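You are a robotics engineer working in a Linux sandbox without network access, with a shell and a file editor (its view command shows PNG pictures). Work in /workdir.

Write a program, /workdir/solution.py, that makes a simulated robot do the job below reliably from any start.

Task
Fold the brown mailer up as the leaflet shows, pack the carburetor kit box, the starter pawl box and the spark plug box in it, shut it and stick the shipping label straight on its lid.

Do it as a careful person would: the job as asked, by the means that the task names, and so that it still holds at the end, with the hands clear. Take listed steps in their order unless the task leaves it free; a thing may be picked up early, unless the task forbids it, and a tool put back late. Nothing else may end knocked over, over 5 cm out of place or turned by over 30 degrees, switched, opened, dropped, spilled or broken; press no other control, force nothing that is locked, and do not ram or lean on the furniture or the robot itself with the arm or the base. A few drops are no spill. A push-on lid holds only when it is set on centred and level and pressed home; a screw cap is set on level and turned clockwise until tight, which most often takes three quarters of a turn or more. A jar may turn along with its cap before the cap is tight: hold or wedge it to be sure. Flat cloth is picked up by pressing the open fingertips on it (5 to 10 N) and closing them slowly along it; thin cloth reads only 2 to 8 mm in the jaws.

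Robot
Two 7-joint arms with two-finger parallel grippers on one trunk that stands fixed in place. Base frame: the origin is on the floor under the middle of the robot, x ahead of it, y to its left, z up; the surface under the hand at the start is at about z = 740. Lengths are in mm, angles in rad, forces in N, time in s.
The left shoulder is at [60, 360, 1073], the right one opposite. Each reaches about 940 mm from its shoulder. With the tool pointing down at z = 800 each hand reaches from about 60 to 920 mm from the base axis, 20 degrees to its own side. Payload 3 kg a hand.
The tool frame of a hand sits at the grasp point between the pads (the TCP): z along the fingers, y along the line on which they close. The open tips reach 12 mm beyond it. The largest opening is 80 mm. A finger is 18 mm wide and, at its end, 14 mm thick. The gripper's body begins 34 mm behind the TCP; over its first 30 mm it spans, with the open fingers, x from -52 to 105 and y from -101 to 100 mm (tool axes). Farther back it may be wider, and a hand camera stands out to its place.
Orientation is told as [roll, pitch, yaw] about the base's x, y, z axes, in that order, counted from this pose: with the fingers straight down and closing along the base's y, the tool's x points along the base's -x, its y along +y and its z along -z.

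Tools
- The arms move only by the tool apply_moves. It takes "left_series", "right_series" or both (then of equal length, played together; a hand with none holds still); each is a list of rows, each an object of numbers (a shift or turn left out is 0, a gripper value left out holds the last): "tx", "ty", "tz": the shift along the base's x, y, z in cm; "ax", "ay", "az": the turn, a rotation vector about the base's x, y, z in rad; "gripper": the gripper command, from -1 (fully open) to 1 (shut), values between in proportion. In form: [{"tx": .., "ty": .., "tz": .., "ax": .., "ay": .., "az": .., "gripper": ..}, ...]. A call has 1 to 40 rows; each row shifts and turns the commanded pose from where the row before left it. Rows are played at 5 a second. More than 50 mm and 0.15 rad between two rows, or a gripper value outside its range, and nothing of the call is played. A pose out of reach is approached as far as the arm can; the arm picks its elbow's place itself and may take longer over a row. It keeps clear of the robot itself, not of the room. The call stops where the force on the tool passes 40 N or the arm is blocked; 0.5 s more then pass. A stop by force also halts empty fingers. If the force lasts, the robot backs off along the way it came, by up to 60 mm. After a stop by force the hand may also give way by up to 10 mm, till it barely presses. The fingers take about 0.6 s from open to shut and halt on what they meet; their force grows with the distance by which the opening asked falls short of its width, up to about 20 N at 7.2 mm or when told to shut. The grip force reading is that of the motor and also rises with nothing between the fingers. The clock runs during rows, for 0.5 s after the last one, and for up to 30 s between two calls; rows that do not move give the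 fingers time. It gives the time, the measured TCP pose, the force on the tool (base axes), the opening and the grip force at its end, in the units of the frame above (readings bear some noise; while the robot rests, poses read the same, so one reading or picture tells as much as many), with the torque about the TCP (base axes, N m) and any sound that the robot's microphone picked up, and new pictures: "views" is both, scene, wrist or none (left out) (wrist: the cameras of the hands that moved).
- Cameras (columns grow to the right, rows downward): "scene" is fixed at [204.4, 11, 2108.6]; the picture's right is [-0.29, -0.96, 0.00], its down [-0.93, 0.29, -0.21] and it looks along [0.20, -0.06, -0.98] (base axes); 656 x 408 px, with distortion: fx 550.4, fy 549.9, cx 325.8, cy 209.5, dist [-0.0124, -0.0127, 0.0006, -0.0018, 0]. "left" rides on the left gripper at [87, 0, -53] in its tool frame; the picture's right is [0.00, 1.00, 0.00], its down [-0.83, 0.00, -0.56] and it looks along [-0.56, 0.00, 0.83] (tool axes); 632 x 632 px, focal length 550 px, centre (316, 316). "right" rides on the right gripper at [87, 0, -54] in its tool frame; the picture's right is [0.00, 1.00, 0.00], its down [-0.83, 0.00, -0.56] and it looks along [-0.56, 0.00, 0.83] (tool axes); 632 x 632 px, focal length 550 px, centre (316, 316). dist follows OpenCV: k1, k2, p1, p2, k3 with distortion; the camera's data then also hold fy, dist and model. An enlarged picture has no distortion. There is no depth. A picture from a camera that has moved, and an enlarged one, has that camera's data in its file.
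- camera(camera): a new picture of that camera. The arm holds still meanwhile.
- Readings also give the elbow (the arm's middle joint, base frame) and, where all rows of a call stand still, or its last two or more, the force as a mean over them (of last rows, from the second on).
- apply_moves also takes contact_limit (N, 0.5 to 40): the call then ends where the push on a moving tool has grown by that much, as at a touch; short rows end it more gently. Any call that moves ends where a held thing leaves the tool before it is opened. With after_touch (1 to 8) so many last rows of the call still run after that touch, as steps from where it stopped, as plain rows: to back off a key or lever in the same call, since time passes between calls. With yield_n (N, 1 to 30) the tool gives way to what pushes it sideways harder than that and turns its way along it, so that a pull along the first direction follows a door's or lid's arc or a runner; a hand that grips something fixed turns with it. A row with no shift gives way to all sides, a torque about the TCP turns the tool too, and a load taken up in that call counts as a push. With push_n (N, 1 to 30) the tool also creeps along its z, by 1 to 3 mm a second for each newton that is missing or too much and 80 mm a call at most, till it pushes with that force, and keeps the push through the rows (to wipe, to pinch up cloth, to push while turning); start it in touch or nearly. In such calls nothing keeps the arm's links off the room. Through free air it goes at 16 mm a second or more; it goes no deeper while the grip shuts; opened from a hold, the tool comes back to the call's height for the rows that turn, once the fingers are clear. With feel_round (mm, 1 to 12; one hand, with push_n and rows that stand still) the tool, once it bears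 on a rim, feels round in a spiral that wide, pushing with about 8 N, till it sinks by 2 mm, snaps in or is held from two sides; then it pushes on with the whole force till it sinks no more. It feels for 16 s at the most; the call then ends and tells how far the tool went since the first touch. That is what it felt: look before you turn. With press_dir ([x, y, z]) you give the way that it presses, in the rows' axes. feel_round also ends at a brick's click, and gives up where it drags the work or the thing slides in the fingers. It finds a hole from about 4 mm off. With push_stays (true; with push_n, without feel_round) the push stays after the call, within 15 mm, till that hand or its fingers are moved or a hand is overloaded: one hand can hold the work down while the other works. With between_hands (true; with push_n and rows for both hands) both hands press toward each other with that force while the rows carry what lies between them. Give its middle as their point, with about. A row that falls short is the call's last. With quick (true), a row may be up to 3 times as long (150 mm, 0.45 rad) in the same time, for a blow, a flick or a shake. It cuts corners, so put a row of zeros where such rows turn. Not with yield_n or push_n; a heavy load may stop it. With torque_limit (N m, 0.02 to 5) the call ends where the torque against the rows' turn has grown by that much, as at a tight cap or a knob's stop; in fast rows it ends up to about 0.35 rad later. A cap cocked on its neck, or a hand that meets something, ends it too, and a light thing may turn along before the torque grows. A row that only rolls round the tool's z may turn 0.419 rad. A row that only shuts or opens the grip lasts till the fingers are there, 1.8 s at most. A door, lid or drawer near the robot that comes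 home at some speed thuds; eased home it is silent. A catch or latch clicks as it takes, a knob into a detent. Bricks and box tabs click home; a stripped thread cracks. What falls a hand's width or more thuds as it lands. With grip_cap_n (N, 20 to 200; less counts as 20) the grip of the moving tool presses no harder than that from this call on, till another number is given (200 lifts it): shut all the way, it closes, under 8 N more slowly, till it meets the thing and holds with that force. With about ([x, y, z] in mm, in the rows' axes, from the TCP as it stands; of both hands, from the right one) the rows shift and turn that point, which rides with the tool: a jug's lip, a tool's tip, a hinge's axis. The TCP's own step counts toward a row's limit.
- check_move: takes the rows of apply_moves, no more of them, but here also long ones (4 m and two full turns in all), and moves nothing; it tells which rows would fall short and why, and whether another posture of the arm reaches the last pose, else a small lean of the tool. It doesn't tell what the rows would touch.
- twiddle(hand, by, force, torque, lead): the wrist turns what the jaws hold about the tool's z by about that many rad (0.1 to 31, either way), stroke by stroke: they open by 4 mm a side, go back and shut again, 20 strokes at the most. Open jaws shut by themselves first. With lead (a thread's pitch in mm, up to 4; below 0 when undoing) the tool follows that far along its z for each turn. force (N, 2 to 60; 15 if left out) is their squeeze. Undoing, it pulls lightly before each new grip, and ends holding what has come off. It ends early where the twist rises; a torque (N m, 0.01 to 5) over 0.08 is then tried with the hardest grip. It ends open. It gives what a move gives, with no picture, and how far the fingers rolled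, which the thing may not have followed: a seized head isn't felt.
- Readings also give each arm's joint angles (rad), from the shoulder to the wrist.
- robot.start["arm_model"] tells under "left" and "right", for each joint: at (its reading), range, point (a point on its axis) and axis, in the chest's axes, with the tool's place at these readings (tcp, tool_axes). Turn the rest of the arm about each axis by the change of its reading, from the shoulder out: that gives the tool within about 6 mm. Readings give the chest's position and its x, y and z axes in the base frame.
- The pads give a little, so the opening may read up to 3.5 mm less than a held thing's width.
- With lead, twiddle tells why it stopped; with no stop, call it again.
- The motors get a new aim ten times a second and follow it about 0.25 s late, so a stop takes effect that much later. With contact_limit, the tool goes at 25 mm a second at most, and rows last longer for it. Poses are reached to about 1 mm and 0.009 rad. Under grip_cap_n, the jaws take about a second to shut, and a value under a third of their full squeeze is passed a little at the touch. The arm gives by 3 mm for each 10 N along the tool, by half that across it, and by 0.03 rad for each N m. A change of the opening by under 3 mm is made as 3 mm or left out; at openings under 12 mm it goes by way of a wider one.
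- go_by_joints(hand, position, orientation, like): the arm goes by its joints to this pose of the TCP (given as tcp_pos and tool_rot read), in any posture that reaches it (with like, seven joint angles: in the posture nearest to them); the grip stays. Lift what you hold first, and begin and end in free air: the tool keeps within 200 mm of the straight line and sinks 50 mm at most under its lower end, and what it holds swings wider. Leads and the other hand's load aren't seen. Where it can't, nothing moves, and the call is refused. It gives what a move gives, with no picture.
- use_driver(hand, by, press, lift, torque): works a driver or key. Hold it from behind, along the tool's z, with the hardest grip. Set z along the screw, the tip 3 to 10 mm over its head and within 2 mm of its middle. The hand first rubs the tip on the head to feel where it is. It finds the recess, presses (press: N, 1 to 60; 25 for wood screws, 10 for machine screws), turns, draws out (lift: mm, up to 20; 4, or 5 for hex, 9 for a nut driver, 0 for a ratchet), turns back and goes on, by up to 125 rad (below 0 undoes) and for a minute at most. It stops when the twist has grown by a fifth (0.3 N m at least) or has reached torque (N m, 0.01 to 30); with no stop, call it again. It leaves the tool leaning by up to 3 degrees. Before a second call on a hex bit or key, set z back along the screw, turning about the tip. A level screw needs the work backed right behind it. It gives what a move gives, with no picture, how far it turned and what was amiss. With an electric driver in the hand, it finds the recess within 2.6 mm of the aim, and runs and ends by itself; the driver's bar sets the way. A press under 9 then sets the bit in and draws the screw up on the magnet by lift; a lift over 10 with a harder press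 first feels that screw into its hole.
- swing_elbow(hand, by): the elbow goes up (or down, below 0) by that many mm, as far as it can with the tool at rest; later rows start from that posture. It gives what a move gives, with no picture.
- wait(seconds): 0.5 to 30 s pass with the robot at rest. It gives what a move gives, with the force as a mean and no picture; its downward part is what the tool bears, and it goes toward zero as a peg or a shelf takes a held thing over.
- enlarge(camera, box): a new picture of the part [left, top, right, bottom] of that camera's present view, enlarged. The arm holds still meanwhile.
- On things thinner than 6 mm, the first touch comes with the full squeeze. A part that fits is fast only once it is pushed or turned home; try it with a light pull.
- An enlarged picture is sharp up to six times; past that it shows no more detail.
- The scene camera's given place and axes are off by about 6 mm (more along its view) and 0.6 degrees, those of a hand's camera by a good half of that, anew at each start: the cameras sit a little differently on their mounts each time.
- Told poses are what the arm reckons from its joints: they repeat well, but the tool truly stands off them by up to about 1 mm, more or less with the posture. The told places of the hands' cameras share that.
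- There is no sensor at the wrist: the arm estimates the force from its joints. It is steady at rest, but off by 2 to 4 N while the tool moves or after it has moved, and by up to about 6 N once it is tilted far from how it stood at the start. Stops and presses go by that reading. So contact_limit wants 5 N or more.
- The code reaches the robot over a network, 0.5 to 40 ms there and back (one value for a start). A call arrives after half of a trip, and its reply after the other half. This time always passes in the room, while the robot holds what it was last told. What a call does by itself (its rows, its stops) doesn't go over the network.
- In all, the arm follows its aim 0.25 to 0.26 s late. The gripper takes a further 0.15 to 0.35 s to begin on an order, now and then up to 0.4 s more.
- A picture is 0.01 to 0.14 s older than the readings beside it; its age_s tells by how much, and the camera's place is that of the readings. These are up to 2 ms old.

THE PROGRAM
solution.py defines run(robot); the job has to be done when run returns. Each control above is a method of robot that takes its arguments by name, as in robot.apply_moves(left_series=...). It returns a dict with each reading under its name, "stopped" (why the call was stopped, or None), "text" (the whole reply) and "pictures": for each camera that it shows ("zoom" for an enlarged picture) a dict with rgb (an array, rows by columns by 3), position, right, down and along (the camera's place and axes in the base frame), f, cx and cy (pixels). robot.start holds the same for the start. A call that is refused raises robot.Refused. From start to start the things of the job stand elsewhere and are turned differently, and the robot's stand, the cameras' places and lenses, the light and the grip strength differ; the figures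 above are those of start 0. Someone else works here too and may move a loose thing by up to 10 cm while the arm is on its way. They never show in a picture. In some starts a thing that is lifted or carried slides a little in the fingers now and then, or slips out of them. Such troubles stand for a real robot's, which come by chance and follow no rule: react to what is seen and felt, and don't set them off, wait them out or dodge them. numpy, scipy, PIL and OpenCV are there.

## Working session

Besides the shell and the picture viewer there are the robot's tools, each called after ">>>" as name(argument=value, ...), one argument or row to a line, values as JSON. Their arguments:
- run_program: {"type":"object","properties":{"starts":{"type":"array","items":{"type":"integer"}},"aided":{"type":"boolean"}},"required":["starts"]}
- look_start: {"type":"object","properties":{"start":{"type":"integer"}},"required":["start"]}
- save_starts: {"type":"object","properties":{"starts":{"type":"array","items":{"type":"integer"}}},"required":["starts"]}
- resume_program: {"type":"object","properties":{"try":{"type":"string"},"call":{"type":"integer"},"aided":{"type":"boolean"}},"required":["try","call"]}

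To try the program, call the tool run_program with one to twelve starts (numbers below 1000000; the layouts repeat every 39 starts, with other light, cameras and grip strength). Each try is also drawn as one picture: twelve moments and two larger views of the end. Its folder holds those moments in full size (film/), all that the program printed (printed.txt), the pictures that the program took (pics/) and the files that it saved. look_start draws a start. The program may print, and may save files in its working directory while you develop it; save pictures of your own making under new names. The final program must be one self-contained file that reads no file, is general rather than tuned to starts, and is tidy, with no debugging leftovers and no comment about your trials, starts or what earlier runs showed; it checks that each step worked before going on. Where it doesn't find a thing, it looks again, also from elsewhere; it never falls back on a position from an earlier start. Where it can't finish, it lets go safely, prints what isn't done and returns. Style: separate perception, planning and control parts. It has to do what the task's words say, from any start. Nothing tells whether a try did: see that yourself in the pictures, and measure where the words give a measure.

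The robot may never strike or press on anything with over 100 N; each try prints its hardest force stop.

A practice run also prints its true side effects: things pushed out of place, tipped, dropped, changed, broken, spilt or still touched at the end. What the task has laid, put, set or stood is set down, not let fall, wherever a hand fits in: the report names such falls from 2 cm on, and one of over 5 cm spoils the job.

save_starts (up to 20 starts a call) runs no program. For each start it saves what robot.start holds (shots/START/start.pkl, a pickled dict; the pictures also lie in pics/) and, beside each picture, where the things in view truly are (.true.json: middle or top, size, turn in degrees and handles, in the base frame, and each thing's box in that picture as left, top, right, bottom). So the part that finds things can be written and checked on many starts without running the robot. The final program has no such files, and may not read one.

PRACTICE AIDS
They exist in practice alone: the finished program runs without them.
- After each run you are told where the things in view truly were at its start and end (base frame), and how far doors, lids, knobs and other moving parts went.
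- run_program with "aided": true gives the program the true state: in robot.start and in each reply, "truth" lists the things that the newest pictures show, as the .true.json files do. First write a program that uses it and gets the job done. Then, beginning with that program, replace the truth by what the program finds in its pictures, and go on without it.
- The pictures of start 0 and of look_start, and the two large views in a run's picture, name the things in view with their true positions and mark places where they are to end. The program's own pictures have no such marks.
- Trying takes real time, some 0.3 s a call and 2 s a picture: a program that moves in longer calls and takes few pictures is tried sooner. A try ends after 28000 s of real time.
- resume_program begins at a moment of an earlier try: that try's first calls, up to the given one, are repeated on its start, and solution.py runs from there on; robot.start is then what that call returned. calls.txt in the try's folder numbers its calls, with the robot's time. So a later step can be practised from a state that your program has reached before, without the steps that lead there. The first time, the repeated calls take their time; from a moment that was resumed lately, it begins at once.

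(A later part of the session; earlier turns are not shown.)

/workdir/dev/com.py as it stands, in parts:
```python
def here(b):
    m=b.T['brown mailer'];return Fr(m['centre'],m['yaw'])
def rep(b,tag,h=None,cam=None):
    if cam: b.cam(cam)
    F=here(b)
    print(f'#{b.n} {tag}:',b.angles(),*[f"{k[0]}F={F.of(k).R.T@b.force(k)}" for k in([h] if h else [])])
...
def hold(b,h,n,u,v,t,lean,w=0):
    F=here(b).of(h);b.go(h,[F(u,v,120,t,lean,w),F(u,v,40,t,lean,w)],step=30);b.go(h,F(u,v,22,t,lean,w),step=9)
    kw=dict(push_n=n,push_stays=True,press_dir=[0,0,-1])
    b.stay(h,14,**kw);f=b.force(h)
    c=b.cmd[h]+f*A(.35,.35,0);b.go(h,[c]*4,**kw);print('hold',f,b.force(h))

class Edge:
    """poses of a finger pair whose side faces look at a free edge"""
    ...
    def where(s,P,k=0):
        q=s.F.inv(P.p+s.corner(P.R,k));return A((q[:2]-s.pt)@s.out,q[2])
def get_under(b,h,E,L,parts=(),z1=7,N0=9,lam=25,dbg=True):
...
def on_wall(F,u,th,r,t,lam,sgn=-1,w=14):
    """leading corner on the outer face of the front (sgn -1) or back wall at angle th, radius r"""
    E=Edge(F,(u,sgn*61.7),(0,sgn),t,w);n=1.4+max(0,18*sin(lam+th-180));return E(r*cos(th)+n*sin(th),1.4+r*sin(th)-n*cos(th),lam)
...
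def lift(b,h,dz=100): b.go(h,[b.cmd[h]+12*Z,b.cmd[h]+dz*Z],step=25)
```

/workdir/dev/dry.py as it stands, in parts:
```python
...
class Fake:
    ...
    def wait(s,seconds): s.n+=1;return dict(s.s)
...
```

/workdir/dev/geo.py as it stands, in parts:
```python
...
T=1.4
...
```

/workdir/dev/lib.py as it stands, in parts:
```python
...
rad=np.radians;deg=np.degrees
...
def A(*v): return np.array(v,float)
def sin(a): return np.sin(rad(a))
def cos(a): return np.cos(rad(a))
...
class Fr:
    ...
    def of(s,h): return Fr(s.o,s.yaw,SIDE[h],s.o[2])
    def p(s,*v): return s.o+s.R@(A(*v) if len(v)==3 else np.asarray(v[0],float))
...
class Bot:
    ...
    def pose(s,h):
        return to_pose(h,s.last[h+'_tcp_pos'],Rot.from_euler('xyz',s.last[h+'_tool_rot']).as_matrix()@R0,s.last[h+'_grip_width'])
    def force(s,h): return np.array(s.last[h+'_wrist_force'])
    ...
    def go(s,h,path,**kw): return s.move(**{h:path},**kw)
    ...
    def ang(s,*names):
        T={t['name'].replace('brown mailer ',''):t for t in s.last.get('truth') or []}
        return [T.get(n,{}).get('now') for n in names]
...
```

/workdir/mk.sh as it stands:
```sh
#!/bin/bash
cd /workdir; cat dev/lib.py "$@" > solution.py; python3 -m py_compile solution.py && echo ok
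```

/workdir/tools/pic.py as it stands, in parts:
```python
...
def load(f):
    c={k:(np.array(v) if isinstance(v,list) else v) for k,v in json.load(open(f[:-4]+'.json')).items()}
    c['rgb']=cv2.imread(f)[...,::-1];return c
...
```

```bash
cd /workdir && cat dev/geo.py && cat dev/dry.py
```

```text
"""offline geometry: hands, blank, clearance, drawing"""
import numpy as np,cv2,itertools
from scipy.spatial import ConvexHull
from lib import *
def box(x,y,z): return np.array(list(itertools.product(x,y,z)),float)
def cyl(r,z,c=(0,0)): a=np.linspace(0,2*np.pi,12,endpoint=False);return np.array([[c[0]+r*np.cos(t),c[1]+r*np.sin(t),q] for t in a for q in z])
def hand(w):
    H={}
    for s,n in((1,'f+'),(-1,'f-')):
        H[n]=box((-9,9),(s*w/2,s*(w/2+13.3)),(-5,12.2))
        H[n+'u']=np.r_[box((-9,9),(s*(w/2+2),s*(w/2+14)),(-5,)),box((-10.5,10.5),(s*(w/2+2),s*(w/2+26)),(-22,-34))]
    H['body']=box((-20,20),(-102,102),(-108,-34))
    H['cam']=box((72,108),(-20,20),(-83,-50))
    H['stalk']=np.r_[box((20,30),(-10,10),(-100,-84)),box((72,),(-10,10),(-83,-62))]
    H['blk']=box((-52,-20),(-17,17),(-84,-46))
    H['l7']=cyl(46,(-108,-260))
    return H
def place(H,p,R): return {k:v@R.T+p for k,v in H.items()}
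T=1.4
def mirror(P,s): return [(s*u,v) for u,v in P]
def panels():
    """name: (parent, hinge point (u,v), axis (u,v), outline)"""
    P={'base':(None,(0,0),(1,0),[(-98,-61.5),(98,-61.5),(98,61.5),(-98,61.5)]),
       'front':('base',(0,-61.7),(-1,0),[(-95.3,-126.3),(95.3,-126.3),(95.3,-62),(-95.3,-62)]),
       'back':('base',(0,61.7),(1,0),[(-95.3,62),(95.3,62),(95.3,126.5),(-95.3,126.5)]),
       'lid':('back',(0,126.5),(1,0),[(-87.5,126.5),(87.5,126.5),(87.5,245.5),(-87.5,245.5)]),
       'tuck':('lid',(0,245.5),(1,0),[(-82.3,245.5),(82.3,245.5),(82.3,284),(76.4,298),(62.3,304),(-62.3,304),(-76.4,298),(-82.3,284)])}
    for s,n in((1,'R'),(-1,'L')):
        ax=(0,-s)
        ear=[(95.3,64.5),(152,64.5),(152,108),(128,122),(95.3,124)]
        P['fear'+n]=('front',(s*95.3,0),ax,[(s*u,-v) for u,v in ear])
        P['bear'+n]=('back',(s*95.3,0),ax,mirror(ear,s))
        P['outer'+n]=('base',(s*99,0),ax,mirror([(99,-62.8),(164,-62.8),(164,62.8),(99,62.8)],s))
        P['top'+n]=('outer'+n,(s*164,0),ax,mirror([(164,-60),(170.5,-60),(170.5,60),(164,60)],s))
        P['inner'+n]=('top'+n,(s*170.5,0),ax,mirror([(170.5,-58.5),(232.3,-55.7),(235,-44),(235,44),(232.3,55.7),(170.5,58.5)],s))
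        P['wing'+n]=('lid',(s*87.5,0),ax,mirror([(87.5,129.5),(101,133),(115,142),(127,155),(142.3,180),(142.3,219),(87.5,239)],s))
    return P
PAN=panels()
def frames(ang):
    Fm={}
    for n,(par,h,ax,_) in PAN.items():
        if par is None: Fm[n]=(np.eye(3),np.zeros(3));continue
        a=ang.get(n,ang.get(n[:-1],0));Rp,tp=Fm[par];R=rot((*ax,0),a);h=A(*h,T)
        Fm[n]=(Rp@R,Rp@(h-R@h)+tp)
    return Fm
def blank(ang):
    Fm=frames(ang)
    return {n:np.array([(u,v,z) for u,v in PAN[n][3] for z in(0,2*T)])@Fm[n][0].T+Fm[n][1] for n in PAN}
_c={}
def edges(V):
    h=ConvexHull(V);E=set()
    for i,s in enumerate(h.simplices):
        for j,nb in enumerate(h.neighbors[i]):
            if abs(h.equations[i,:3]@h.equations[nb,:3])<.9999: E.add(tuple(sorted(np.delete(s,j))))
    return h.equations,list(E)
def dist(Va,Vb):
    """separating-axis lower bound of the distance (negative: depth)"""
    (qa,ea),(qb,eb)=edges(Va),edges(Vb)
    da=np.array([Va[i]-Va[j] for i,j in ea]);db=np.array([Vb[i]-Vb[j] for i,j in eb])
    C=np.cross(da[:,None],db[None]).reshape(-1,3);n=np.linalg.norm(C,axis=1);C=C[n>1e-6]/n[n>1e-6,None]
    N=np.r_[qa[:,:3],qb[:,:3],C];a=Va@N.T;b=Vb@N.T
    return np.maximum(a.min(0)-b.max(0),b.min(0)-a.max(0)).max()
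def near(Sa,Sb,lim=10):
    out=[]
    for a,Va in Sa.items():
        for b,Vb in Sb.items():
            if np.maximum(Va.min(0)-Vb.max(0),Vb.min(0)-Va.max(0)).max()>lim: continue
            d=dist(Va,Vb)
            if d<lim: out.append((round(float(d),1),a,b))
    return sorted(out)
def low(S): k=min(S,key=lambda k:S[k][:,2].min());return round(float(S[k][:,2].min()),1),k
def draw(sets,az=30,el=30,s=1.1,size=(520,440),c=(0,40,60)):
    """sets: [(dict of hulls, bgr)], view from azimuth az (0: from -v), elevation el"""
    e=A(np.sin(rad(az))*np.cos(rad(el)),-np.cos(rad(az))*np.cos(rad(el)),np.sin(rad(el)));r=A(np.cos(rad(az)),np.sin(rad(az)),0);u=np.cross(e,r)
    W,Hh=size;img=np.full((Hh,W,3),255,np.uint8);zb=np.full((Hh,W),-1e9);gx,gy=np.meshgrid(np.arange(W),np.arange(Hh))
    for S,col in sets:
        for V in S.values():
            h=ConvexHull(V);Q=np.c_[W/2+s*(V-c)@r,Hh/2-s*(V-c)@u,(V-c)@e]
            for t,q in zip(h.simplices,h.equations):
                if q[:3]@e<=1e-3: continue
                m=np.zeros((Hh,W),np.uint8);cv2.fillConvexPoly(m,np.round(Q[t,:2]*16).astype(np.int32),1,8,4)
                k=np.linalg.lstsq(np.c_[Q[t,:2],np.ones(3)],Q[t,2],rcond=None)[0];z=np.clip(k[0]*gx+k[1]*gy+k[2],Q[t,2].min(),Q[t,2].max());m=(m>0)&(z>zb)
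                zb[m]=z[m];img[m]=np.array(col)*(.6+.4*q[:3]@unit(A(.3,-.5,.8)))
    g=np.maximum(abs(cv2.Sobel(zb.clip(-500),-1,1,0)),abs(cv2.Sobel(zb.clip(-500),-1,0,1)));img[g>40]//=2
    return img
CARD=(110,170,220);LC=(240,180,160);RC=(170,240,170)
G=Fr((0,0),0,z0=0);GL=G.of('left')
def at(P): return place(hand(P.w or 0),P.p,P.R)
"""kinematic dry run of solution-style code: python3 dev/dry.py start [state.pkl]"""
import sys,pickle,json,copy
sys.path.insert(0,'/workdir/dev')
from geo import *
CH=A(0,0,1073)
class Arm:
    def __init__(s,m,q):
        s.at=np.array(m['at']);s.rg=np.array(m['range']);s.pt=np.array(m['point'])+CH;s.ax=np.array(m['axis']);s.ax/=np.linalg.norm(s.ax,axis=1)[:,None]
        s.tcp=np.array(m['tcp'])+CH;s.R=Rot.from_matrix(np.array(m['tool_axes']).T).as_matrix();s.q=np.array(q,float)
    def fk(s,q):
        R=np.eye(3);t=np.zeros(3);P=[];Ax=[]
        for i in range(7):
            P.append(R@s.pt[i]+t);Ax.append(R@s.ax[i]);Q=Rot.from_rotvec(s.ax[i]*(q[i]-s.at[i])).as_matrix()
            t=t+R@(s.pt[i]-Q@s.pt[i]);R=R@Q
        return R@s.tcp+t,R@s.R,np.array(P),np.array(Ax)
    def ik(s,p,R):
        for it in range(30):
            c,C,P,Ax=s.fk(s.q);e=np.r_[(p-c)/300,Rot.from_matrix(R@C.T).as_rotvec()]
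            if np.linalg.norm(e)<1e-3:break
            J=np.r_[np.cross(Ax,c-P).T/300,Ax.T];dq=J.T@np.linalg.solve(J@J.T+1e-4*np.eye(6),e)
            s.q=np.clip(s.q+dq/max(1,abs(dq).max()/.2),s.rg[:,0],s.rg[:,1])
        return np.linalg.norm(e)
    def links(s,side):
        c,C,P,Ax=s.fk(s.q);a=Ax[5]*side
        return [(P[3],P[3]*.45+P[4]*.55,62),(P[3]*.45+P[4]*.55+a*45,P[4]+a*70,45),(P[4],P[4]+a*60,52),(P[4],c-C[:,2]*215,50),(c-C[:,2]*155,c-C[:,2]*245,48)]
def seg(a,b,c,d):
    t=np.linspace(0,1,12)[:,None];return np.linalg.norm((a+(b-a)*t)[:,None]-(c+(d-c)*t)[None],axis=2).min()
class Fake:
    class Refused(Exception):pass
    def __init__(s,n,state=None):
        st=pickle.load(open(f'/workdir/shots/{n}/start.pkl','rb'));s.model=st['arm_model']
        st['truth']=json.load(open(f'/workdir/shots/{n}/pics/000_scene.true.json'))
        if isinstance(st['truth'],dict):st['truth']=st['truth']['things']
        if state: st.update(state)
        s.start=st;s.s=dict(st);s.n=0
        s.arm={h:Arm(s.model[h],st[h+'_joint angles']) for h in SIDE}
        s.P={h:(np.array(st[h+'_tcp_pos']),Rot.from_euler('xyz',st[h+'_tool_rot']).as_matrix()@R0) for h in SIDE};s.obst={};s.log=[]
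    def apply_moves(s,left_series=None,right_series=None,**kw):
        s.n+=1;S={h:r for h,r in(('left',left_series),('right',right_series)) if r};worst={}
        def note(k,v,i,lim):
            if v<lim and (k not in worst or v<worst[k][0]):worst[k]=(round(float(v),2),i)
        for i in range(len(next(iter(S.values())))):
            for h,rows in S.items():
                r=rows[i];d=A(*[r.get(k,0) for k in('tx','ty','tz')])*10;a=A(*[r.get(k,0) for k in('ax','ay','az')])
                assert np.linalg.norm(d)<=50 and np.linalg.norm(a)<=.15,(d,a)
                s.P[h]=(s.P[h][0]+d,Rot.from_rotvec(a).as_matrix()@s.P[h][1])
                if 'gripper' in r:s.s[h+'_grip_width']=round(40*(1-r['gripper']),1)
                note(h+' reach',-s.arm[h].ik(*s.P[h]),i,-.004)
                m=np.minimum(s.arm[h].q-s.arm[h].rg[:,0],s.arm[h].rg[:,1]-s.arm[h].q);note(f'{h} j{m.argmin()+1}',m.min(),i,.15)
            H={h:place(hand(s.s[h+'_grip_width']),*s.P[h]) for h in SIDE};K={h:s.arm[h].links(SIDE[h]) for h in SIDE}
            for d,a,b in near(H['left'],H['right'],28)[:1]:note('hands '+a+'/'+b,d,i,28)
            d_,i_,j_=min((seg(a,b,c,d)-r-q,i_,j_) for i_,(a,b,r) in enumerate(K['left']) for j_,(c,d,q) in enumerate(K['right']));note(f'arms{i_}{j_}',d_,i,25)
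            for h in S:
                z,k=low({k:v for k,v in H[h].items() if k[0]!='f'});note(f'{h} {k} table',z-740,i,8)
                note(h+' arm table',min(min(a[2],b[2])-r for a,b,r in K[h])-740,i,25)
                for d,a,b in near(H[h],s.obst,8)[:1]:note(f'{h} {a}/{b}',d,i,8)
        if worst:print(f'   DRY call {s.n}:',worst,*([s.arm[h].q for h in SIDE] if '-q' in sys.argv else []))
        for h in SIDE:
            s.s[h+'_tcp_pos']=s.P[h][0].tolist();s.s[h+'_tool_rot']=Rot.from_matrix(s.P[h][1]@R0).as_euler('xyz').tolist();s.s[h+'_joint angles']=s.arm[h].q.tolist()
        return dict(s.s)
    def go_by_joints(s,hand,position,orientation,like):
        from scipy.optimize import least_squares
        a=s.arm[hand];p=np.array(position);R=Rot.from_euler('xyz',orientation).as_matrix()@R0
        def f(q):
            c,C,_,_=a.fk(q);return np.r_[(c-p)/100,Rot.from_matrix(R@C.T).as_rotvec(),(q-like)*.01]
        a.q=least_squares(f,like).x;s.P[hand]=(p,R);return s.apply_moves(**{hand+'_series':[{}]})
    def enlarge(s,camera,box): s.n+=1;return dict(s.s)
    def camera(s,camera): s.n+=1;return dict(s.s)
    def wait(s,seconds): s.n+=1;return dict(s.s)
if __name__=='__main__':
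    import builtins,io
    g={'__name__':'sol'};exec(open('/workdir/solution.py').read(),g)
    quiet='-v' not in sys.argv
    if quiet:g['print']=lambda *a,**k:None
    st=pickle.load(open(sys.argv[2],'rb')) if len(sys.argv)>2 and sys.argv[2][0]!='-' else None
    f=Fake(int(sys.argv[1]),st);g['run'](f);print('dry done',f.n,'calls',{h:f.arm[h].q.round(2).tolist() for h in SIDE})
```

```bash
cd /workdir && ls runs/041_start24 runs/041_start24/film runs/041_start24/pics v | head -150; cat runs/041_start24/calls.txt | tail -32 | cut -c1-160
```

```text
runs/041_start24:
calls.txt
film
film.png
pics
printed.txt
solution.py

runs/041_start24/film:
00_0s.png
01_5s.png
02_11s.png
03_16s.png
04_23s.png
05_29s.png
06_44s.png
07_59s.png
08_59s.png
09_65s.png
10_67s.png
11_67s.png

runs/041_start24/pics:
023_left.json
023_left.png
025_left.json
025_left.png
026_left.json
026_left.png
028_left.json
028_left.png
029_left.json
029_left.png
030_left.json
030_left.png
033_scene.json
033_scene.png
035_scene.json
035_scene.png
037_scene.json
037_scene.png

v:
a.png
b.png
1 1.7 s apply_moves
2 4.0 s apply_moves
3 5.2 s apply_moves
4 7.7 s apply_moves
5 9.7 s apply_moves
6 11.0 s apply_moves
7 12.3 s apply_moves
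8 16.4 s go_by_joints
9 20.6 s go_by_joints
10 22.9 s apply_moves
11 23.8 s apply_moves
12 27.2 s apply_moves
13 28.5 s apply_moves
14 30.2 s apply_moves
15 31.4 s apply_moves
16 33.5 s apply_moves
17 37.9 s apply_moves
18 42.4 s apply_moves
19 43.8 s apply_moves
20 44.7 s apply_moves
21 45.7 s apply_moves
22 46.6 s apply_moves
23 59.2 s wait
24 59.2 s camera
25 61.7 s apply_moves
26 64.7 s apply_moves
27 66.7 s apply_moves
28 66.7 s camera
```

View /workdir/runs/041_start24/film.png

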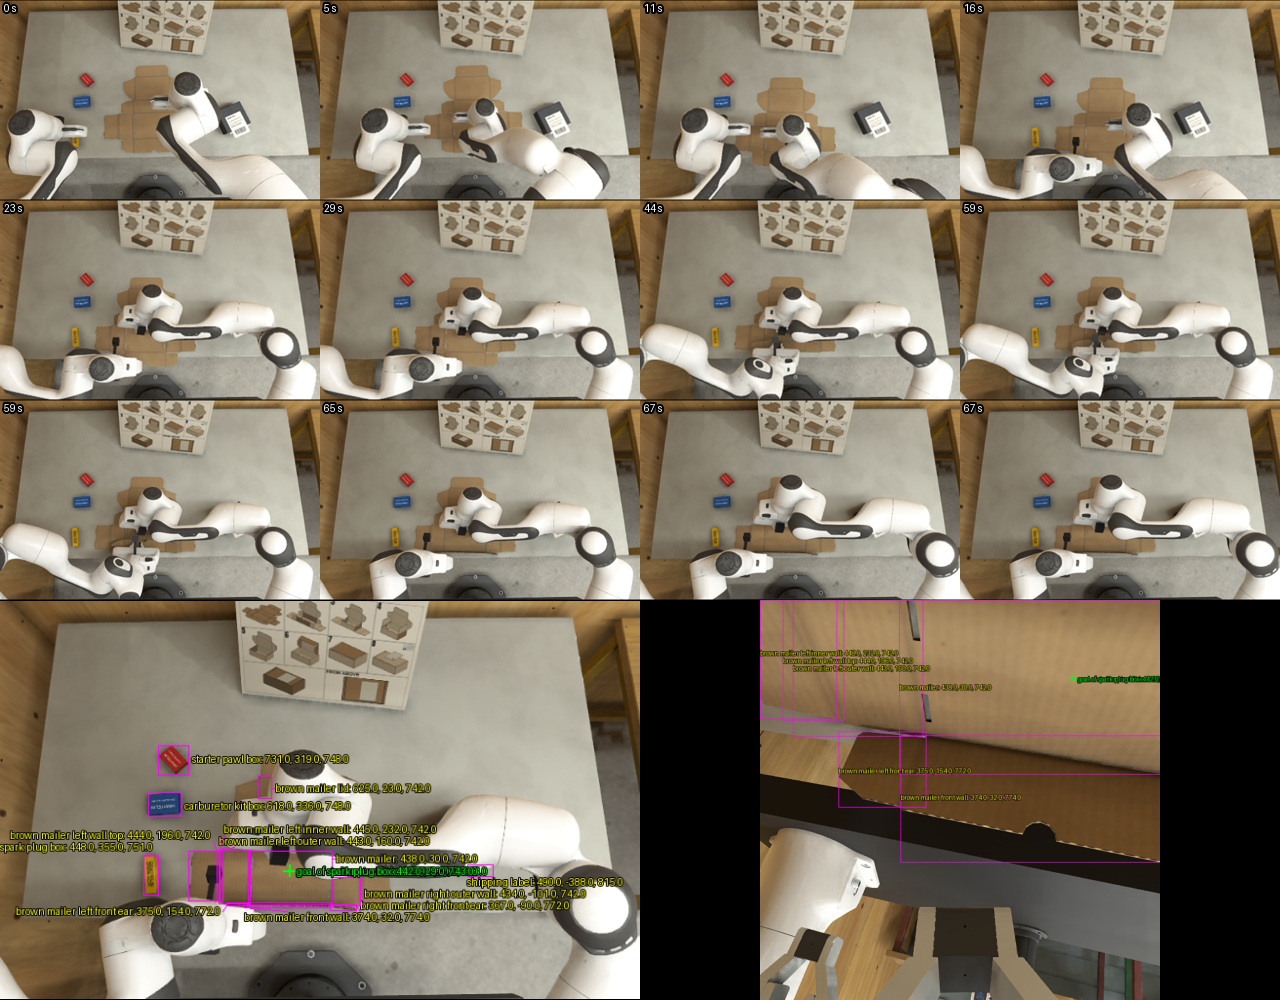

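```bash
cd /workdir && ls start0/pics pics | head -30; cat tools/pic.py; cat tools/sheet.py; ls /tmp/s.pkl; cat runs/041_start24/printed.txt | cut -c1-220 | tail -30
```

```text
pics:

start0/pics:
000_left.json
000_left.png
000_right.json
000_right.png
000_scene.json
000_scene.png
import sys,json,cv2,numpy as np
sys.path.insert(0,'/workdir/dev')
from lib import *
def load(f):
    c={k:(np.array(v) if isinstance(v,list) else v) for k,v in json.load(open(f[:-4]+'.json')).items()}
    c['rgb']=cv2.imread(f)[...,::-1];return c
def rectify(c,o,ex,ey,xr,yr,s):
    u,v=np.meshgrid(np.arange(xr[0],xr[1],1/s),np.arange(yr[1],yr[0],-1/s))
    P=o+u[...,None]*ex+v[...,None]*ey
    q=project(c,P).astype(np.float32)
    return cv2.remap(np.ascontiguousarray(c['rgb'][...,::-1]),q[...,0]-.5,q[...,1]-.5,cv2.INTER_CUBIC)
import sys,cv2,numpy as np
def sheet(files,out,cols,w=None,labels=None):
    ims=[cv2.imread(f) if isinstance(f,str) else f for f in files]
    if w: ims=[cv2.resize(i,(w,int(i.shape[0]*w/i.shape[1])),interpolation=cv2.INTER_AREA) for i in ims]
    H=max(i.shape[0] for i in ims);W=max(i.shape[1] for i in ims)
    rows=(len(ims)+cols-1)//cols
    S=np.zeros((rows*H,cols*W,3),np.uint8)
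    for k,i in enumerate(ims):
        i=i.copy()
        if labels: cv2.putText(i,str(labels[k]),(4,18),0,0.6,(0,255,255),2)
        S[k//cols*H:k//cols*H+i.shape[0],k%cols*W:k%cols*W+i.shape[1]]=i
    cv2.imwrite(out,S)
if __name__=='__main__':
    out=sys.argv[1];cols=int(sys.argv[2]);w=int(sys.argv[3]);fs=sys.argv[4:]
    sheet(fs,out,cols,w or None,[f.split('/')[-1][:-4] for f in fs])
/tmp/s.pkl
#1 t=16.4 L p=[318.8 130.7 882.2] e=[ 0.  -0.4  0. ] F=[-0.8 -0.2 -0.2] w=0.0 q=[-1.1  1.4  1.6  2.8 -1.4  1.4 -1.5] 
#2 t=20.6 R p=[468.4 -95.  891.3] e=[ 0.4 -0.3 -0.1] F=[-1.2 -2.  -1.7] w=0.0 q=[-1.   1.2  1.5  2.3 -1.   1.1 -2. ] 
hold [-4.  -4.4 17.5] [-0.5  1.7 17.6]
   overhang [-10.1  20.8] [-10.1  20.8] N 6.4 Fz -1.5 [23.7] [440.0, 30.0, 742.0] [ 2.9  0.4 17.8]
#11 125: front=123 | [440.0, 30.0, 741.0] -92.0 t0 lF=[-2.3 -2.2  1.8]
#12 135: front=133 | [440.0, 30.0, 741.0] -92.0 t0 lF=[-0.3 -1.1  1.4]
#13 140: Lfe=-2 front=136 | [440.0, 30.0, 741.0] -92.0 t0 lF=[ 1.2 -3.1  6.2]
#14 145: Lfe=-7 front=139 | [440.0, 30.0, 741.0] -92.0 t0 lF=[-1.9 -4.5  8.1]
#15 150: Lfe=-14 front=142 | [440.0, 30.0, 741.0] -92.0 t0 lF=[-0.1 -5.5 12.2]
#17 held: Lfe=-18 Rfe=-18 front=143 | [440.0, 30.0, 741.0] -92.0 t0 lF=[-0.7 -5.5  9.6]
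#21 free: Lfe=-7 Rfe=-7 front=85 | [438.0, 30.0, 742.0] -92.0 t0
```

```bash
cd /workdir && ls runs/002_start1/pics runs/004_start4/pics | head -80; python3 - <<'E'
import json
d=json.load(open('shots/24/pics/000_scene.true.json'))
d=d['things'] if isinstance(d,dict) else d
for t in d: print({k:v for k,v in t.items() if k not in('box',)})
E
```

```text
runs/002_start1/pics:
000_left.json
000_left.png
000_right.json
000_right.png
000_scene.json
000_scene.png

runs/004_start4/pics:
000_left.json
000_left.png
000_right.json
000_right.png
000_scene.json
000_scene.png
001_scene.json
001_scene.png
002_zoom.json
002_zoom.png
003_zoom.json
003_zoom.png
004_zoom.json
004_zoom.png
005_zoom.json
005_zoom.png
006_zoom.json
006_zoom.png
007_zoom.json
007_zoom.png
008_zoom.json
008_zoom.png
{'name': 'brown mailer', 'centre': [501.0, -9.0, 741.0], 'size': [196.0, 123.0, 3.0], 'yaw': -89.0, 'tilt': 0, 'foot_top_z': [740.0, 743.0]}
{'name': 'carburetor kit box', 'centre': [618.0, 336.0, 748.0], 'size': [75.0, 50.0, 17.0], 'yaw': 94.0, 'tilt': 0, 'foot_top_z': [740.0, 757.0]}
{'name': 'brown mailer inside', 'top': [505.0, -9.0, 743.0], 'size': [152.0, 96.0], 'yaw': -89.0}
{'name': 'starter pawl box', 'centre': [731.0, 319.0, 748.0], 'size': [60.0, 42.0, 17.0], 'yaw': 43.0, 'tilt': 0, 'foot_top_z': [740.0, 757.0]}
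{'name': 'spark plug box', 'centre': [448.0, 355.0, 751.0], 'size': [88.0, 24.0, 22.0], 'yaw': -173.0, 'tilt': 0, 'foot_top_z': [740.0, 762.0]}
{'name': 'shipping label', 'centre': [490.0, -388.0, 815.0], 'size': [76.0, 100.0, 0.0], 'yaw': -67.0, 'tilt': 0, 'foot_top_z': [814.0, 816.0]}
{'name': 'brown mailer right outer wall', 'centre': [504.0, -140.0, 741.0], 'moves': 'turns', 'axis': [-1.0, -0.02, 0.0], 'pivot': [503.0, -107.0, 741.0], 'now': 0.0, 'shut_open': [90.0, 0.0]}
{'name': 'brown mailer right back ear', 'centre': [596.0, -130.0, 741.0], 'handles': [[593.0, -152.0, 741.0]], 'moves': 'turns', 'axis': [-1.0, -0.02, 0.0], 'pivot': [598.0, -102.0, 741.0], 'now': 0.0, 'shut_open': [90.0, 0.0]}
{'name': 'brown mailer right wall top', 'centre': [505.0, -176.0, 741.0], 'moves': 'turns', 'axis': [-1.0, -0.02, 0.0], 'pivot': [504.0, -172.0, 741.0], 'now': 0.0, 'shut_open': [90.0, 0.0]}
{'name': 'brown mailer left inner wall', 'centre': [496.0, 193.0, 741.0], 'handles': [[496.0, 217.0, 741.0]], 'moves': 'turns', 'axis': [1.0, 0.02, 0.0], 'pivot': [497.0, 161.0, 741.0], 'now': 0.0, 'shut_open': [90.0, 0.0]}
{'name': 'brown mailer right inner wall', 'centre': [505.0, -211.0, 741.0], 'handles': [[506.0, -236.0, 741.0]], 'moves': 'turns', 'axis': [-1.0, -0.02, 0.0], 'pivot': [505.0, -179.0, 741.0], 'now': 0.0, 'shut_open': [90.0, 0.0]}
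{'name': 'brown mailer back wall', 'centre': [595.0, -7.0, 741.0], 'moves': 'turns', 'axis': [0.02, -1.0, 0.0], 'pivot': [562.0, -8.0, 741.0], 'now': -0.0, 'shut_open': [90.0, 0.0]}
{'name': 'brown mailer left wall top', 'centre': [497.0, 158.0, 741.0], 'moves': 'turns', 'axis': [1.0, 0.02, 0.0], 'pivot': [497.0, 154.0, 741.0], 'now': 0.0, 'shut_open': [90.0, 0.0]}
{'name': 'brown mailer right lid wing', 'centre': [691.0, -116.0, 741.0], 'handles': [[704.0, -140.0, 741.0]], 'moves': 'turns', 'axis': [-1.0, -0.02, 0.0], 'pivot': [688.0, -92.0, 741.0], 'now': 0.0, 'shut_open': [90.0, 0.0]}
{'name': 'brown mailer front wall', 'centre': [407.0, -11.0, 741.0], 'moves': 'turns', 'axis': [-0.02, 1.0, 0.0], 'pivot': [439.0, -11.0, 741.0], 'now': 0.0, 'shut_open': [90.0, 0.0]}
{'name': 'brown mailer left outer wall', 'centre': [498.0, 122.0, 741.0], 'moves': 'turns', 'axis': [1.0, 0.02, 0.0], 'pivot': [499.0, 89.0, 741.0], 'now': 0.0, 'shut_open': [90.0, 0.0]}
```

```bash
cd /workdir && python3 tools/sheet.py v/a.png 3 420 runs/004_start4/pics/00[2-8]_zoom.png
```

```text
(no output)
```

View /workdir/v/a.png

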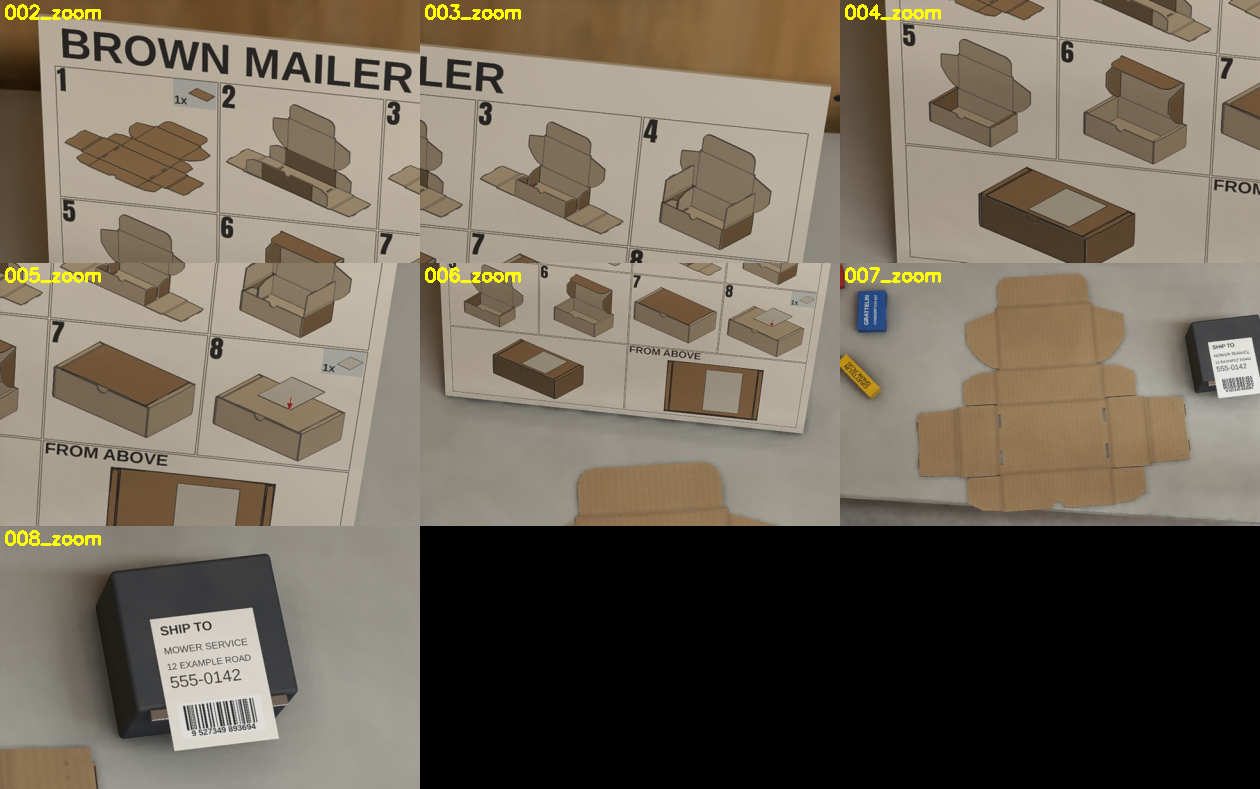

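```bash
cd /workdir && ./mk.sh dev/com.py dev/f1.py && python3 dev/dry.py 24 /tmp/s.pkl -q; python3 - <<'E'
import pickle,numpy as np
st=pickle.load(open('shots/24/start.pkl','rb'))
for h in('left','right'):
    m=st['arm_model'][h];print(h);print(np.array(m['range']));print(np.array(m['point']));print(np.array(m['at']),m['tcp'])
s=pickle.load(open('/tmp/s.pkl','rb'));print({k:v for k,v in s.items() if k not in('truth','text')})
E
```

```text
ok
   DRY call 27: {'right reach': (-0.03, 24)} [ 0.4  1.5  0.3  0.3  0.   1.9 -2.6] [-0.9  0.6  0.8  2.6 -1.   0.2 -0.7]
   DRY call 29: {'right j4': (0.0, 1), 'right reach': (-0.85, 23), 'right j2': (0.0, 3)} [ 0.6  1.7  0.   0.1  0.5  2.6 -2.2] [-0.9  0.6  0.8  2.6 -1.   0.2 -0.7]
   DRY call 30: {'right reach': (-0.88, 3), 'right j2': (0.0, 0)} [ 0.6  1.7 -0.   0.1  0.6  2.5 -2.1] [-0.9  0.6  0.8  2.6 -1.   0.2 -0.7]
   DRY call 31: {'right reach': (-0.88, 1), 'right j2': (0.0, 0)} [ 0.5  1.7 -0.   0.1  0.6  2.5 -2.1] [-0.9  0.6  0.8  2.6 -1.   0.2 -0.7]
   DRY call 32: {'right reach': (-0.89, 1), 'right j2': (0.0, 0)} [ 0.5  1.7 -0.1  0.1  0.6  2.5 -2.1] [-0.9  0.6  0.8  2.6 -1.   0.2 -0.7]
   DRY call 35: {'right reach': (-0.86, 0), 'right j2': (0.0, 0), 'right j4': (0.0, 18)} [ 0.5  1.5 -0.2  0.1  0.6  2.2 -2.5] [-0.9  0.6  0.8  2.6 -1.   0.2 -0.7]
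dry done 36 calls {'right': [0.49, 1.53, -0.21, 0.1, 0.61, 2.17, -2.5], 'left': [-0.87, 0.63, 0.84, 2.61, -1.01, 0.23, -0.74]}
left
[[-2.86234  2.86234]
 [-1.72788  1.72788]
 [-2.86234  2.86234]
 [ 0.10472  3.03687]
 [-2.86234  2.86234]
 [-0.57596  3.12414]
 [-3.64774  2.07694]]
[[ 60.  360.    0. ]
 [ 60.  360.    0. ]
 [-58.1 364.1 293.1]
 [ 17.9 355.2 323.8]
 [353.1 325.4 121.4]
 [353.1 325.4 121.4]
 [440.8 318.4  14.3]]
[ 0.03508 -0.38327  0.07645  2.70666  0.04032  0.81786  0.08011] [440.8, 318.3, -85.7]
right
[[-2.86234  2.86234]
 [-1.72788  1.72788]
 [-2.86234  2.86234]
 [ 0.10472  3.03687]
 [-2.86234  2.86234]
 [-0.57596  3.12414]
 [-3.64774  2.07694]]
[[  60.  -360.     0. ]
 [  60.  -360.     0. ]
 [  68.9 -356.2  315.9]
 [ 141.9 -317.8  313.3]
 [ 455.1 -152.7  143.2]
 [ 455.1 -152.7  143.2]
 [ 532.8 -111.7   36.2]]
[ 0.40719  0.03072  0.07679  2.19964 -0.00349  0.91193  0.4866 ] [532.8, -111.7, -63.8]
{'left_tcp_pos': [332.6039435992246, 163.75975214975753, 902.2], 'left_tool_rot': [0.0, 0.0, 3.106686068549907], 'left_joint angles': [-1.39, 0.86, 1.83, 2.84, -1.09, 0.97, -1.74], 'left_grip_width': 0, 'right_tcp_pos': [476.83625487984796, 55.79479774752314, 900.7933882635879], 'right_tool_rot': [-0.25950467773861163, -0.41441377316378114, -3.121650609832336], 'right_joint angles': [-0.45, 1.08, 1.34, 1.91, -0.64, 1.13, -2.02], 'right_grip_width': 0}
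```

```bash
cd /workdir && cat > dev/back.py <<'E'
def back(b):
    F=here(b);L=F.of('left');P=['back wall','lid','tuck flap']
    b.go('right',F(90,200,150,180));b.go('left',[L(130,-60,170,180),L(100,0,170,0,(10,0))])
    hold(b,'left',18,-35,10,0,(10,0));h='right';F=here(b).of(h)
    E=Edge(F,(40,304),(0,1),180);R=242.3;get_under(b,h,E,R,P,lam=0)
    def arc(th,pre,gap,lam): return E(-pre*cos(th)-R*(1-cos(th)),(R-pre)*sin(th)-gap,lam)
    def chain(th,l,lam):
        a=min(th,90-lam) if th<90-lam else None
        if a is None: return E((R-l)*cos(th)-R,(R-l)*sin(th),lam)
        return E(R*cos(th)-R-l*sin(lam),R*sin(th)-l*cos(lam),lam)
    for ths in((10,15),(20,25),(30,40)):
        b.go(h,[arc(th,np.interp(th,(15,40),(5,10)),8,0) for th in ths],step=10,views='wrist');rep(b,f'{ths}',h)
    lam=lambda th:np.interp(th,(45,90),(0,35))
    b.go(h,[chain(th,28,lam(th)) for th in(50,60,70,75)],step=15,views='wrist');rep(b,'75',h)
    b.wait(4)
    b.go(h,[chain(th,25,lam(th)) for th in(65,55,45,35,28)]+[chain(28,25,0)+F.d(0,15,0)],step=15,views='scene');rep(b,'free')
    lift(b,'left',130);b.go('left',F.of('left')(200,0,130,90,(15,0),80));hold(b,'left',18,200,0,90,(15,0),80);rep(b,'held',None,'scene')
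    F=here(b).of(h);E=Edge(F,(20,304),(0,1),180)
    b.go(h,[chain(th,25,lam(th)) for th in(28,35,45,55,65,75,85,95)],step=15,views='wrist');rep(b,'95',h,'scene')
    W=lambda th,r=55:on_wall(F,20,th,r,180,np.interp(th,(110,140),(35,30)),1)
    b.go(h,[W(97,170),W(100,120),W(104,80),W(110)],step=12,views='wrist');rep(b,'110',h,'scene')
    b.go(h,[W(th) for th in(120,130)],step=6,views='wrist');rep(b,'130',h)
    for th in(140,145,150):
        b.go(h,W(th),step=3,views='wrist');rep(b,f'{th}',h)
    b.wait(12);rep(b,'held',h,'scene')
    b.go(h,[W(th) for th in(130,110,90,70)]+[W(70)+F.d(0,30,0),F(60,160,110,180,(10,15))],step=10);rep(b,'free',h,'scene')
E
cat > dev/job.py <<'E'
def job(b):
    back(b)
E
./mk.sh dev/com.py dev/back.py dev/job.py && python3 dev/dry.py 24 /tmp/s.pkl -q
```

```text
ok
dry done 35 calls {'right': [-0.47, 1.09, 1.16, 1.74, -0.76, 1.11, -2.19], 'left': [-0.87, 0.63, 0.84, 2.61, -1.01, 0.23, -0.74]}
```

>>> resume_program(
  try="041_start24",
  call=28,
  aided=true,
)

```text
start 24: the program ran to its end; ended at 155 s after 40 calls; force stops 0; side effects: po box left inner is still touched; picture: runs/042_start24/film.png
truly, at the start (base frame, mm): brown mailer middle [501.0, -9.0, 741.0], turned -89.0 degrees; carburetor kit box middle [618.0, 336.0, 748.0], turned 94.0 degrees; brown mailer inside top [505.0, -9.0, 743.0], turned -89.0 degrees; starter pawl box middle [731.0, 319.0, 748.0], turned 43.0 degrees; spark plug box middle [448.0, 355.0, 751.0], turned -173.0 degrees; shipping label middle [490.0, -388.0, 815.0], turned -67.0 degrees; brown mailer right outer wall middle [504.0, -140.0, 741.0], turned to 0.0 degrees (shut 90.0, open 0.0); brown mailer right back ear middle [596.0, -130.0, 741.0],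 turned to 0.0 degrees (shut 90.0, open 0.0); brown mailer right wall top middle [505.0, -176.0, 741.0], turned to 0.0 degrees (shut 90.0, open 0.0); brown mailer left inner wall middle [496.0, 193.0, 741.0], turned to 0.0 degrees (shut 90.0, open 0.0); brown mailer right inner wall middle [505.0, -211.0, 741.0], turned to 0.0 degrees (shut 90.0, open 0.0); brown mailer back wall middle [595.0, -7.0, 741.0], turned to -0.0 degrees (shut 90.0, open 0.0); brown mailer left wall top middle [497.0, 158.0, 741.0], turned to 0.0 degrees (shut 90.0, open 0.0); brown mailer right lid wing middle [691.0, -116.0, 741.0], turned to 0.0 degrees (shut 90.0, open 0.0); brown mailer front wall middle [407.0, -11.0, 741.0], turned to 0.0 degrees (shut 90.0, open 0.0); brown mailer left outer wall middle [498.0, 122.0, 741.0], turned to 0.0 degrees (shut 90.0, open 0.0)
truly, at the end (base frame, mm): brown mailer middle [437.0, 29.0, 742.0], turned -92.0 degrees; carburetor kit box middle [618.0, 336.0, 748.0], turned 94.0 degrees; brown mailer inside top [441.0, 29.0, 743.0], turned -92.0 degrees; starter pawl box middle [731.0, 319.0, 748.0], turned 43.0 degrees; spark plug box middle [448.0, 355.0, 751.0], turned -173.0 degrees; shipping label middle [490.0, -388.0, 815.0], turned -67.0 degrees; brown mailer left inner wall middle [445.0, 231.0, 741.0], turned to 0.1 degrees (shut 90.0, open 0.0); brown mailer left wall top middle [443.0, 196.0, 741.0], turned to -0.1 degrees (shut 90.0, open 0.0); brown mailer left outer wall middle [442.0, 160.0, 742.0], turned to -0.0 degrees (shut 90.0, open 0.0); brown mailer left front ear middle [374.0, 154.0, 772.0], turned to -6.5 degrees (shut 90.0, open 0.0); brown mailer right lid wing middle [616.0, -89.0, 762.0], turned to 0.0 degrees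 (shut 90.0, open 0.0); brown mailer lid middle [620.0, 22.0, 762.0], turned to 19.7 degrees (shut 90.0, open 0.0); brown mailer left back ear middle [534.0, 148.0, 742.0], turned to 0.0 degrees (shut 90.0, open 0.0); brown mailer tuck flap middle [703.0, 19.0, 792.0], turned to 0.8 degrees (shut 90.0, open 0.0); brown mailer back wall middle [531.0, 26.0, 742.0], turned to -0.0 degrees (shut 90.0, open 0.0); brown mailer right back ear middle [525.0, -96.0, 742.0], turned to 0.0 degrees (shut 90.0, open 0.0)
truly, parts that move: brown mailer right outer wall turns from 90 (shut) to 0 (open) degrees: 0 at the start, 0 to 0.4 on the way, 0 at the end; brown mailer right back ear turns from 90 (shut) to 0 (open) degrees: 0 at the start, 0 to 0 on the way, 0 at the end; brown mailer right wall top turns from 90 (shut) to 0 (open) degrees: 0 at the start, 0 to 0 on the way, -0 at the end; brown mailer left inner wall turns from 90 (shut) to 0 (open) degrees: 0 at the start, 0 to 0.1 on the way, 0.1 at the end; brown mailer right inner wall turns from 90 (shut) to 0 (open) degrees: 0 at the start, 0 to 0 on the way, -0 at the end; brown mailer back wall turns from 90 (shut) to 0 (open) degrees: -0 at the start, -0 to 8.4 on the way, -0 at the end; brown mailer left wall top turns from 90 (shut) to 0 (open) degrees: 0 at the start, -0.1 to 0 on the way, -0.1 at the end; brown mailer right lid wing turns from 90 (shut) to 0 (open) degrees: 0 at the start, 0 to 0 on the way, 0 at the end
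hold [-5.   1.8 16.7] [-0.2 -1.3 17.2]
   caught -5.4 f0 1.2 [-1.4  0.3] [0.6 0.3] N 9.7 Fz 0.8 [0.0, -0.0, -0.0] [438.0, 29.0, 741.0] [-4.4  0.  19.3]
   stepped [0.  7.8] [-2.7  1.9] N 8.2 Fz 0.2 [0.3, 1.4, -0.0] [437.0, 29.0, 741.0] [-5.3 -0.4 16.9]
   ramp [-3.3 20.9] [-3.6 20.9] N 5.5 Fz -0.4 [2.9, 3.6, 0.1] [437.0, 29.0, 741.0] [-4.5 -0.5 16.5]
#16 (10, 15): Rfe=-7 back=6 front=85 lid=9 tuck=3 | [437.0, 29.0, 741.0] -92.0 t0 rF=[-0.2  7.8  0.6]
#17 (20, 25): Rfe=-7 back=7 front=85 lid=20 tuck=8 | [437.0, 29.0, 741.0] -92.0 t0 rF=[-0.5  8.   1.6]
#18 (30, 40): Rfe=-7 back=8 front=85 lid=38 tuck=7 | [437.0, 29.0, 741.0] -92.0 t0 rF=[0.8 2.7 2. ]
#19 75: Lfe=-7 Rfe=-7 front=85 lid=20 | [437.0, 29.0, 741.0] -92.0 t0 rF=[ 0.1 -0.6 -0.2]
#21 free: Lfe=-7 front=85 lid=20 tuck=1 | [437.0, 29.0, 741.0] -92.0 t0
hold [-2.2  0.  17.2] [ 1.  -0.3 16.5]
#28 held: Lfe=-7 front=85 lid=20 tuck=1 | [437.0, 29.0, 742.0] -92.0 t0
#30 95: Lfe=-7 front=85 lid=20 | [437.0, 29.0, 742.0] -92.0 t0 rF=[-0.4 -1.1 -0.7]
#32 110: Lfe=-7 front=85 lid=20 | [437.0, 29.0, 742.0] -92.0 t0 rF=[-0.4 -0.3  0. ]
#33 130: Lfe=-7 front=85 lid=20 | [437.0, 29.0, 742.0] -92.0 t0 rF=[-0.2  1.3  0.4]
#34 140: Lfe=-7 Rfe=-7 front=85 | [437.0, 29.0, 742.0] -92.0 t0 rF=[-2.2  0.5 -0.2]
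#35 145: Lfe=-6 Rfe=-6 front=85 | [437.0, 29.0, 742.0] -92.0 t0 rF=[-0.6  0.1  0.4]
#36 150: Lfe=-6 Rfe=-6 front=85 | [437.0, 29.0, 742.0] -92.0 t0 rF=[-0.2 -0.   0.5]
#38 held: Lfe=-6 Rfe=-6 front=85 | [437.0, 29.0, 742.0] -92.0 t0 rF=[-0.4 -0.   0.6]
#40 free: Lfe=-6 lid=20 tuck=1 | [437.0, 29.0, 742.0] -92.0 t0 rF=[-0.6 -0.3 -1.7]
```

```bash
cd /workdir && ls runs/042_start24 && cat > dev/back.py <<'E'
def back(b):
    F=here(b);L=F.of('left');P=['back wall','lid','tuck flap']
    b.go('left',[L(130,-60,170,180),L(150,100,170,120),L(110,262,100,90)]);b.go('right',[F(60,20,170,120,(5,10)),F(30,10,170,0,(0,8))])
    hold(b,'right',18,0,10,0,(0,8),80);h='left';F=here(b).of(h);print(b.T['tuck flap'],F.p(0,274.7,1))
    E=Edge(F,(82.3,264),(1,0),90,w=8)
    def pr(tag):
        print('  ',tag,E.where(b.pose(h),1),E.where(b.pose(h),-1),f'N {b.force(h)@E.o3:.1f} Fz {b.force(h)[2]:.1f}',b.ang(*P),b.T['tuck flap']['centre'],b.force(OTHER[h]),b.last[OTHER[h]+'_wrist_torque'])
    sw=deg(1.25/E.half);m=lambda d,z:E(d,z,0,1,0,sw)
    b.go(h,[E(14,70),E(14,30)],step=30);b.go(h,E(9,10),step=7)
    r=b.go(h,E(8,-8),step=2.5,contact_limit=5);z0=E.where(b.pose(h))[1]
    b.go(h,[m(8,z0+2.5),m(4,z0+1.5)],step=3,views='wrist');c=A(0,0,z0+1.5-E.where(b.pose(h),1)[1]);zt=z0+.4;pr('before')
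    for d in(0,-3,-6):
        b.go(h,m(d,zt)+c,step=4,views='wrist');c[2]+=np.clip(zt-E.where(b.pose(h),1)[1],-1,1);pr(f'd{d}')
    c[2]=z0;z1=7;d=-7
    roll=-deg(np.arcsin((z1-1)/E.half/2))
    b.go(h,[E(d,z1,0,1,roll,sw)+c],step=2.5,turn=2,views='wrist');pr('lifted')
    b.go(h,[E(d,z1,0,1,roll,0)+c,E(d,1,0,-1,roll,-sw)+c],step=2.5,turn=2,views='wrist');pr('stepped')
    R=202
    def on(th,gap,lam,pre): return E(pre-gap*np.tan(rad(lam)),R*sin(th)-gap,lam)+F.d(0,R*(cos(th)-1),0)+c
    b.go(h,[on(4,7,10,d),on(7,9,22,d),on(10,12,32,d*.7)],step=3,turn=3,views='wrist');pr('ramp')
    for ths in((15,20),(30,40),(50,60,70)):
        b.go(h,[on(th,14,38,-3) for th in ths],step=10,views='wrist');rep(b,f'{ths}',h,'scene')
    b.wait(4)
    b.go(h,[on(th,14,38,-3) for th in(60,50,40,30,22)]+[on(22,14,38,25)],step=15,views='wrist');rep(b,'free',h,'scene')
E
./mk.sh dev/com.py dev/back.py dev/job.py && python3 dev/dry.py 24 /tmp/s.pkl -q
```

```text
calls.txt
film
film.png
first.pkl
last.pkl
pics
printed.txt
solution.py
ok
   DRY call 1: {'hands cam/body': (-4.5, 1), 'hands body/blk': (6.9, 3), 'hands body/body': (-46.6, 6), 'hands blk/body': (-18.2, 8)} [-0.5  1.1  1.3  1.9 -0.6  1.1 -2. ] [-0.4  1.   0.9  1.6 -0.9  1.  -0.8]Traceback (most recent call last):
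  File "/workdir/dev/dry.py", line 76, in <module>
    f=Fake(int(sys.argv[1]),st);g['run'](f);print('dry done',f.n,'calls',{h:f.arm[h].q.round(2).tolist() for h in SIDE})
                                ~~~~~~~~^^^
  File "<string>", line 111, in run
  File "<string>", line 195, in job
  File "<string>", line 173, in back
KeyError: 'tuck flap'
```

```bash
cd /workdir && python3 - <<'E'
s=open('dev/back.py').read()
s=s.replace("b.go('left',[L(130,-60,170,180),L(150,100,170,120),L(110,262,100,90)]);b.go('right',[F(60,20,170,120,(5,10)),F(30,10,170,0,(0,8))])",
"b.go('left',[L(230,-80,170,150),L(230,100,170,100),L(130,262,100,90)]);b.go('right',[F(60,20,170,120,(5,10)),F(30,10,170,0,(0,8))])")
s=s.replace(";print(b.T['tuck flap'],F.p(0,274.7,1))","").replace("b.T['tuck flap']['centre']","b.T.get('tuck flap',{}).get('centre')")
open('dev/back.py','w').write(s)
E
./mk.sh dev/com.py dev/back.py dev/job.py && python3 dev/dry.py 24 runs/042_start24/first.pkl -q
```

```text
ok
   DRY call 1: {'hands body/body': (27.6, 5)} [-0.5  1.3  1.4  1.9 -0.8  1.2 -1.9] [-0.4  0.9  0.9  1.6 -0.8  1.  -0.8]
   DRY call 16: {'left cam table': (5.8, 12)} [-0.   0.8  0.7  2.1 -0.7  0.7  1.2] [-0.6  1.4  1.   1.6 -0.8  0.7 -1.1]
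   DRY call 17: {'left cam table': (6.5, 0)} [-0.   0.8  0.7  2.1 -0.7  0.7  1.2] [-0.7  1.4  1.1  1.7 -0.7  0.6 -1.1]
dry done 25 calls {'right': [-0.0, 0.77, 0.73, 2.07, -0.66, 0.68, 1.21], 'left': [-0.73, 1.35, 1.11, 1.75, -0.72, 0.66, -1.15]}
```

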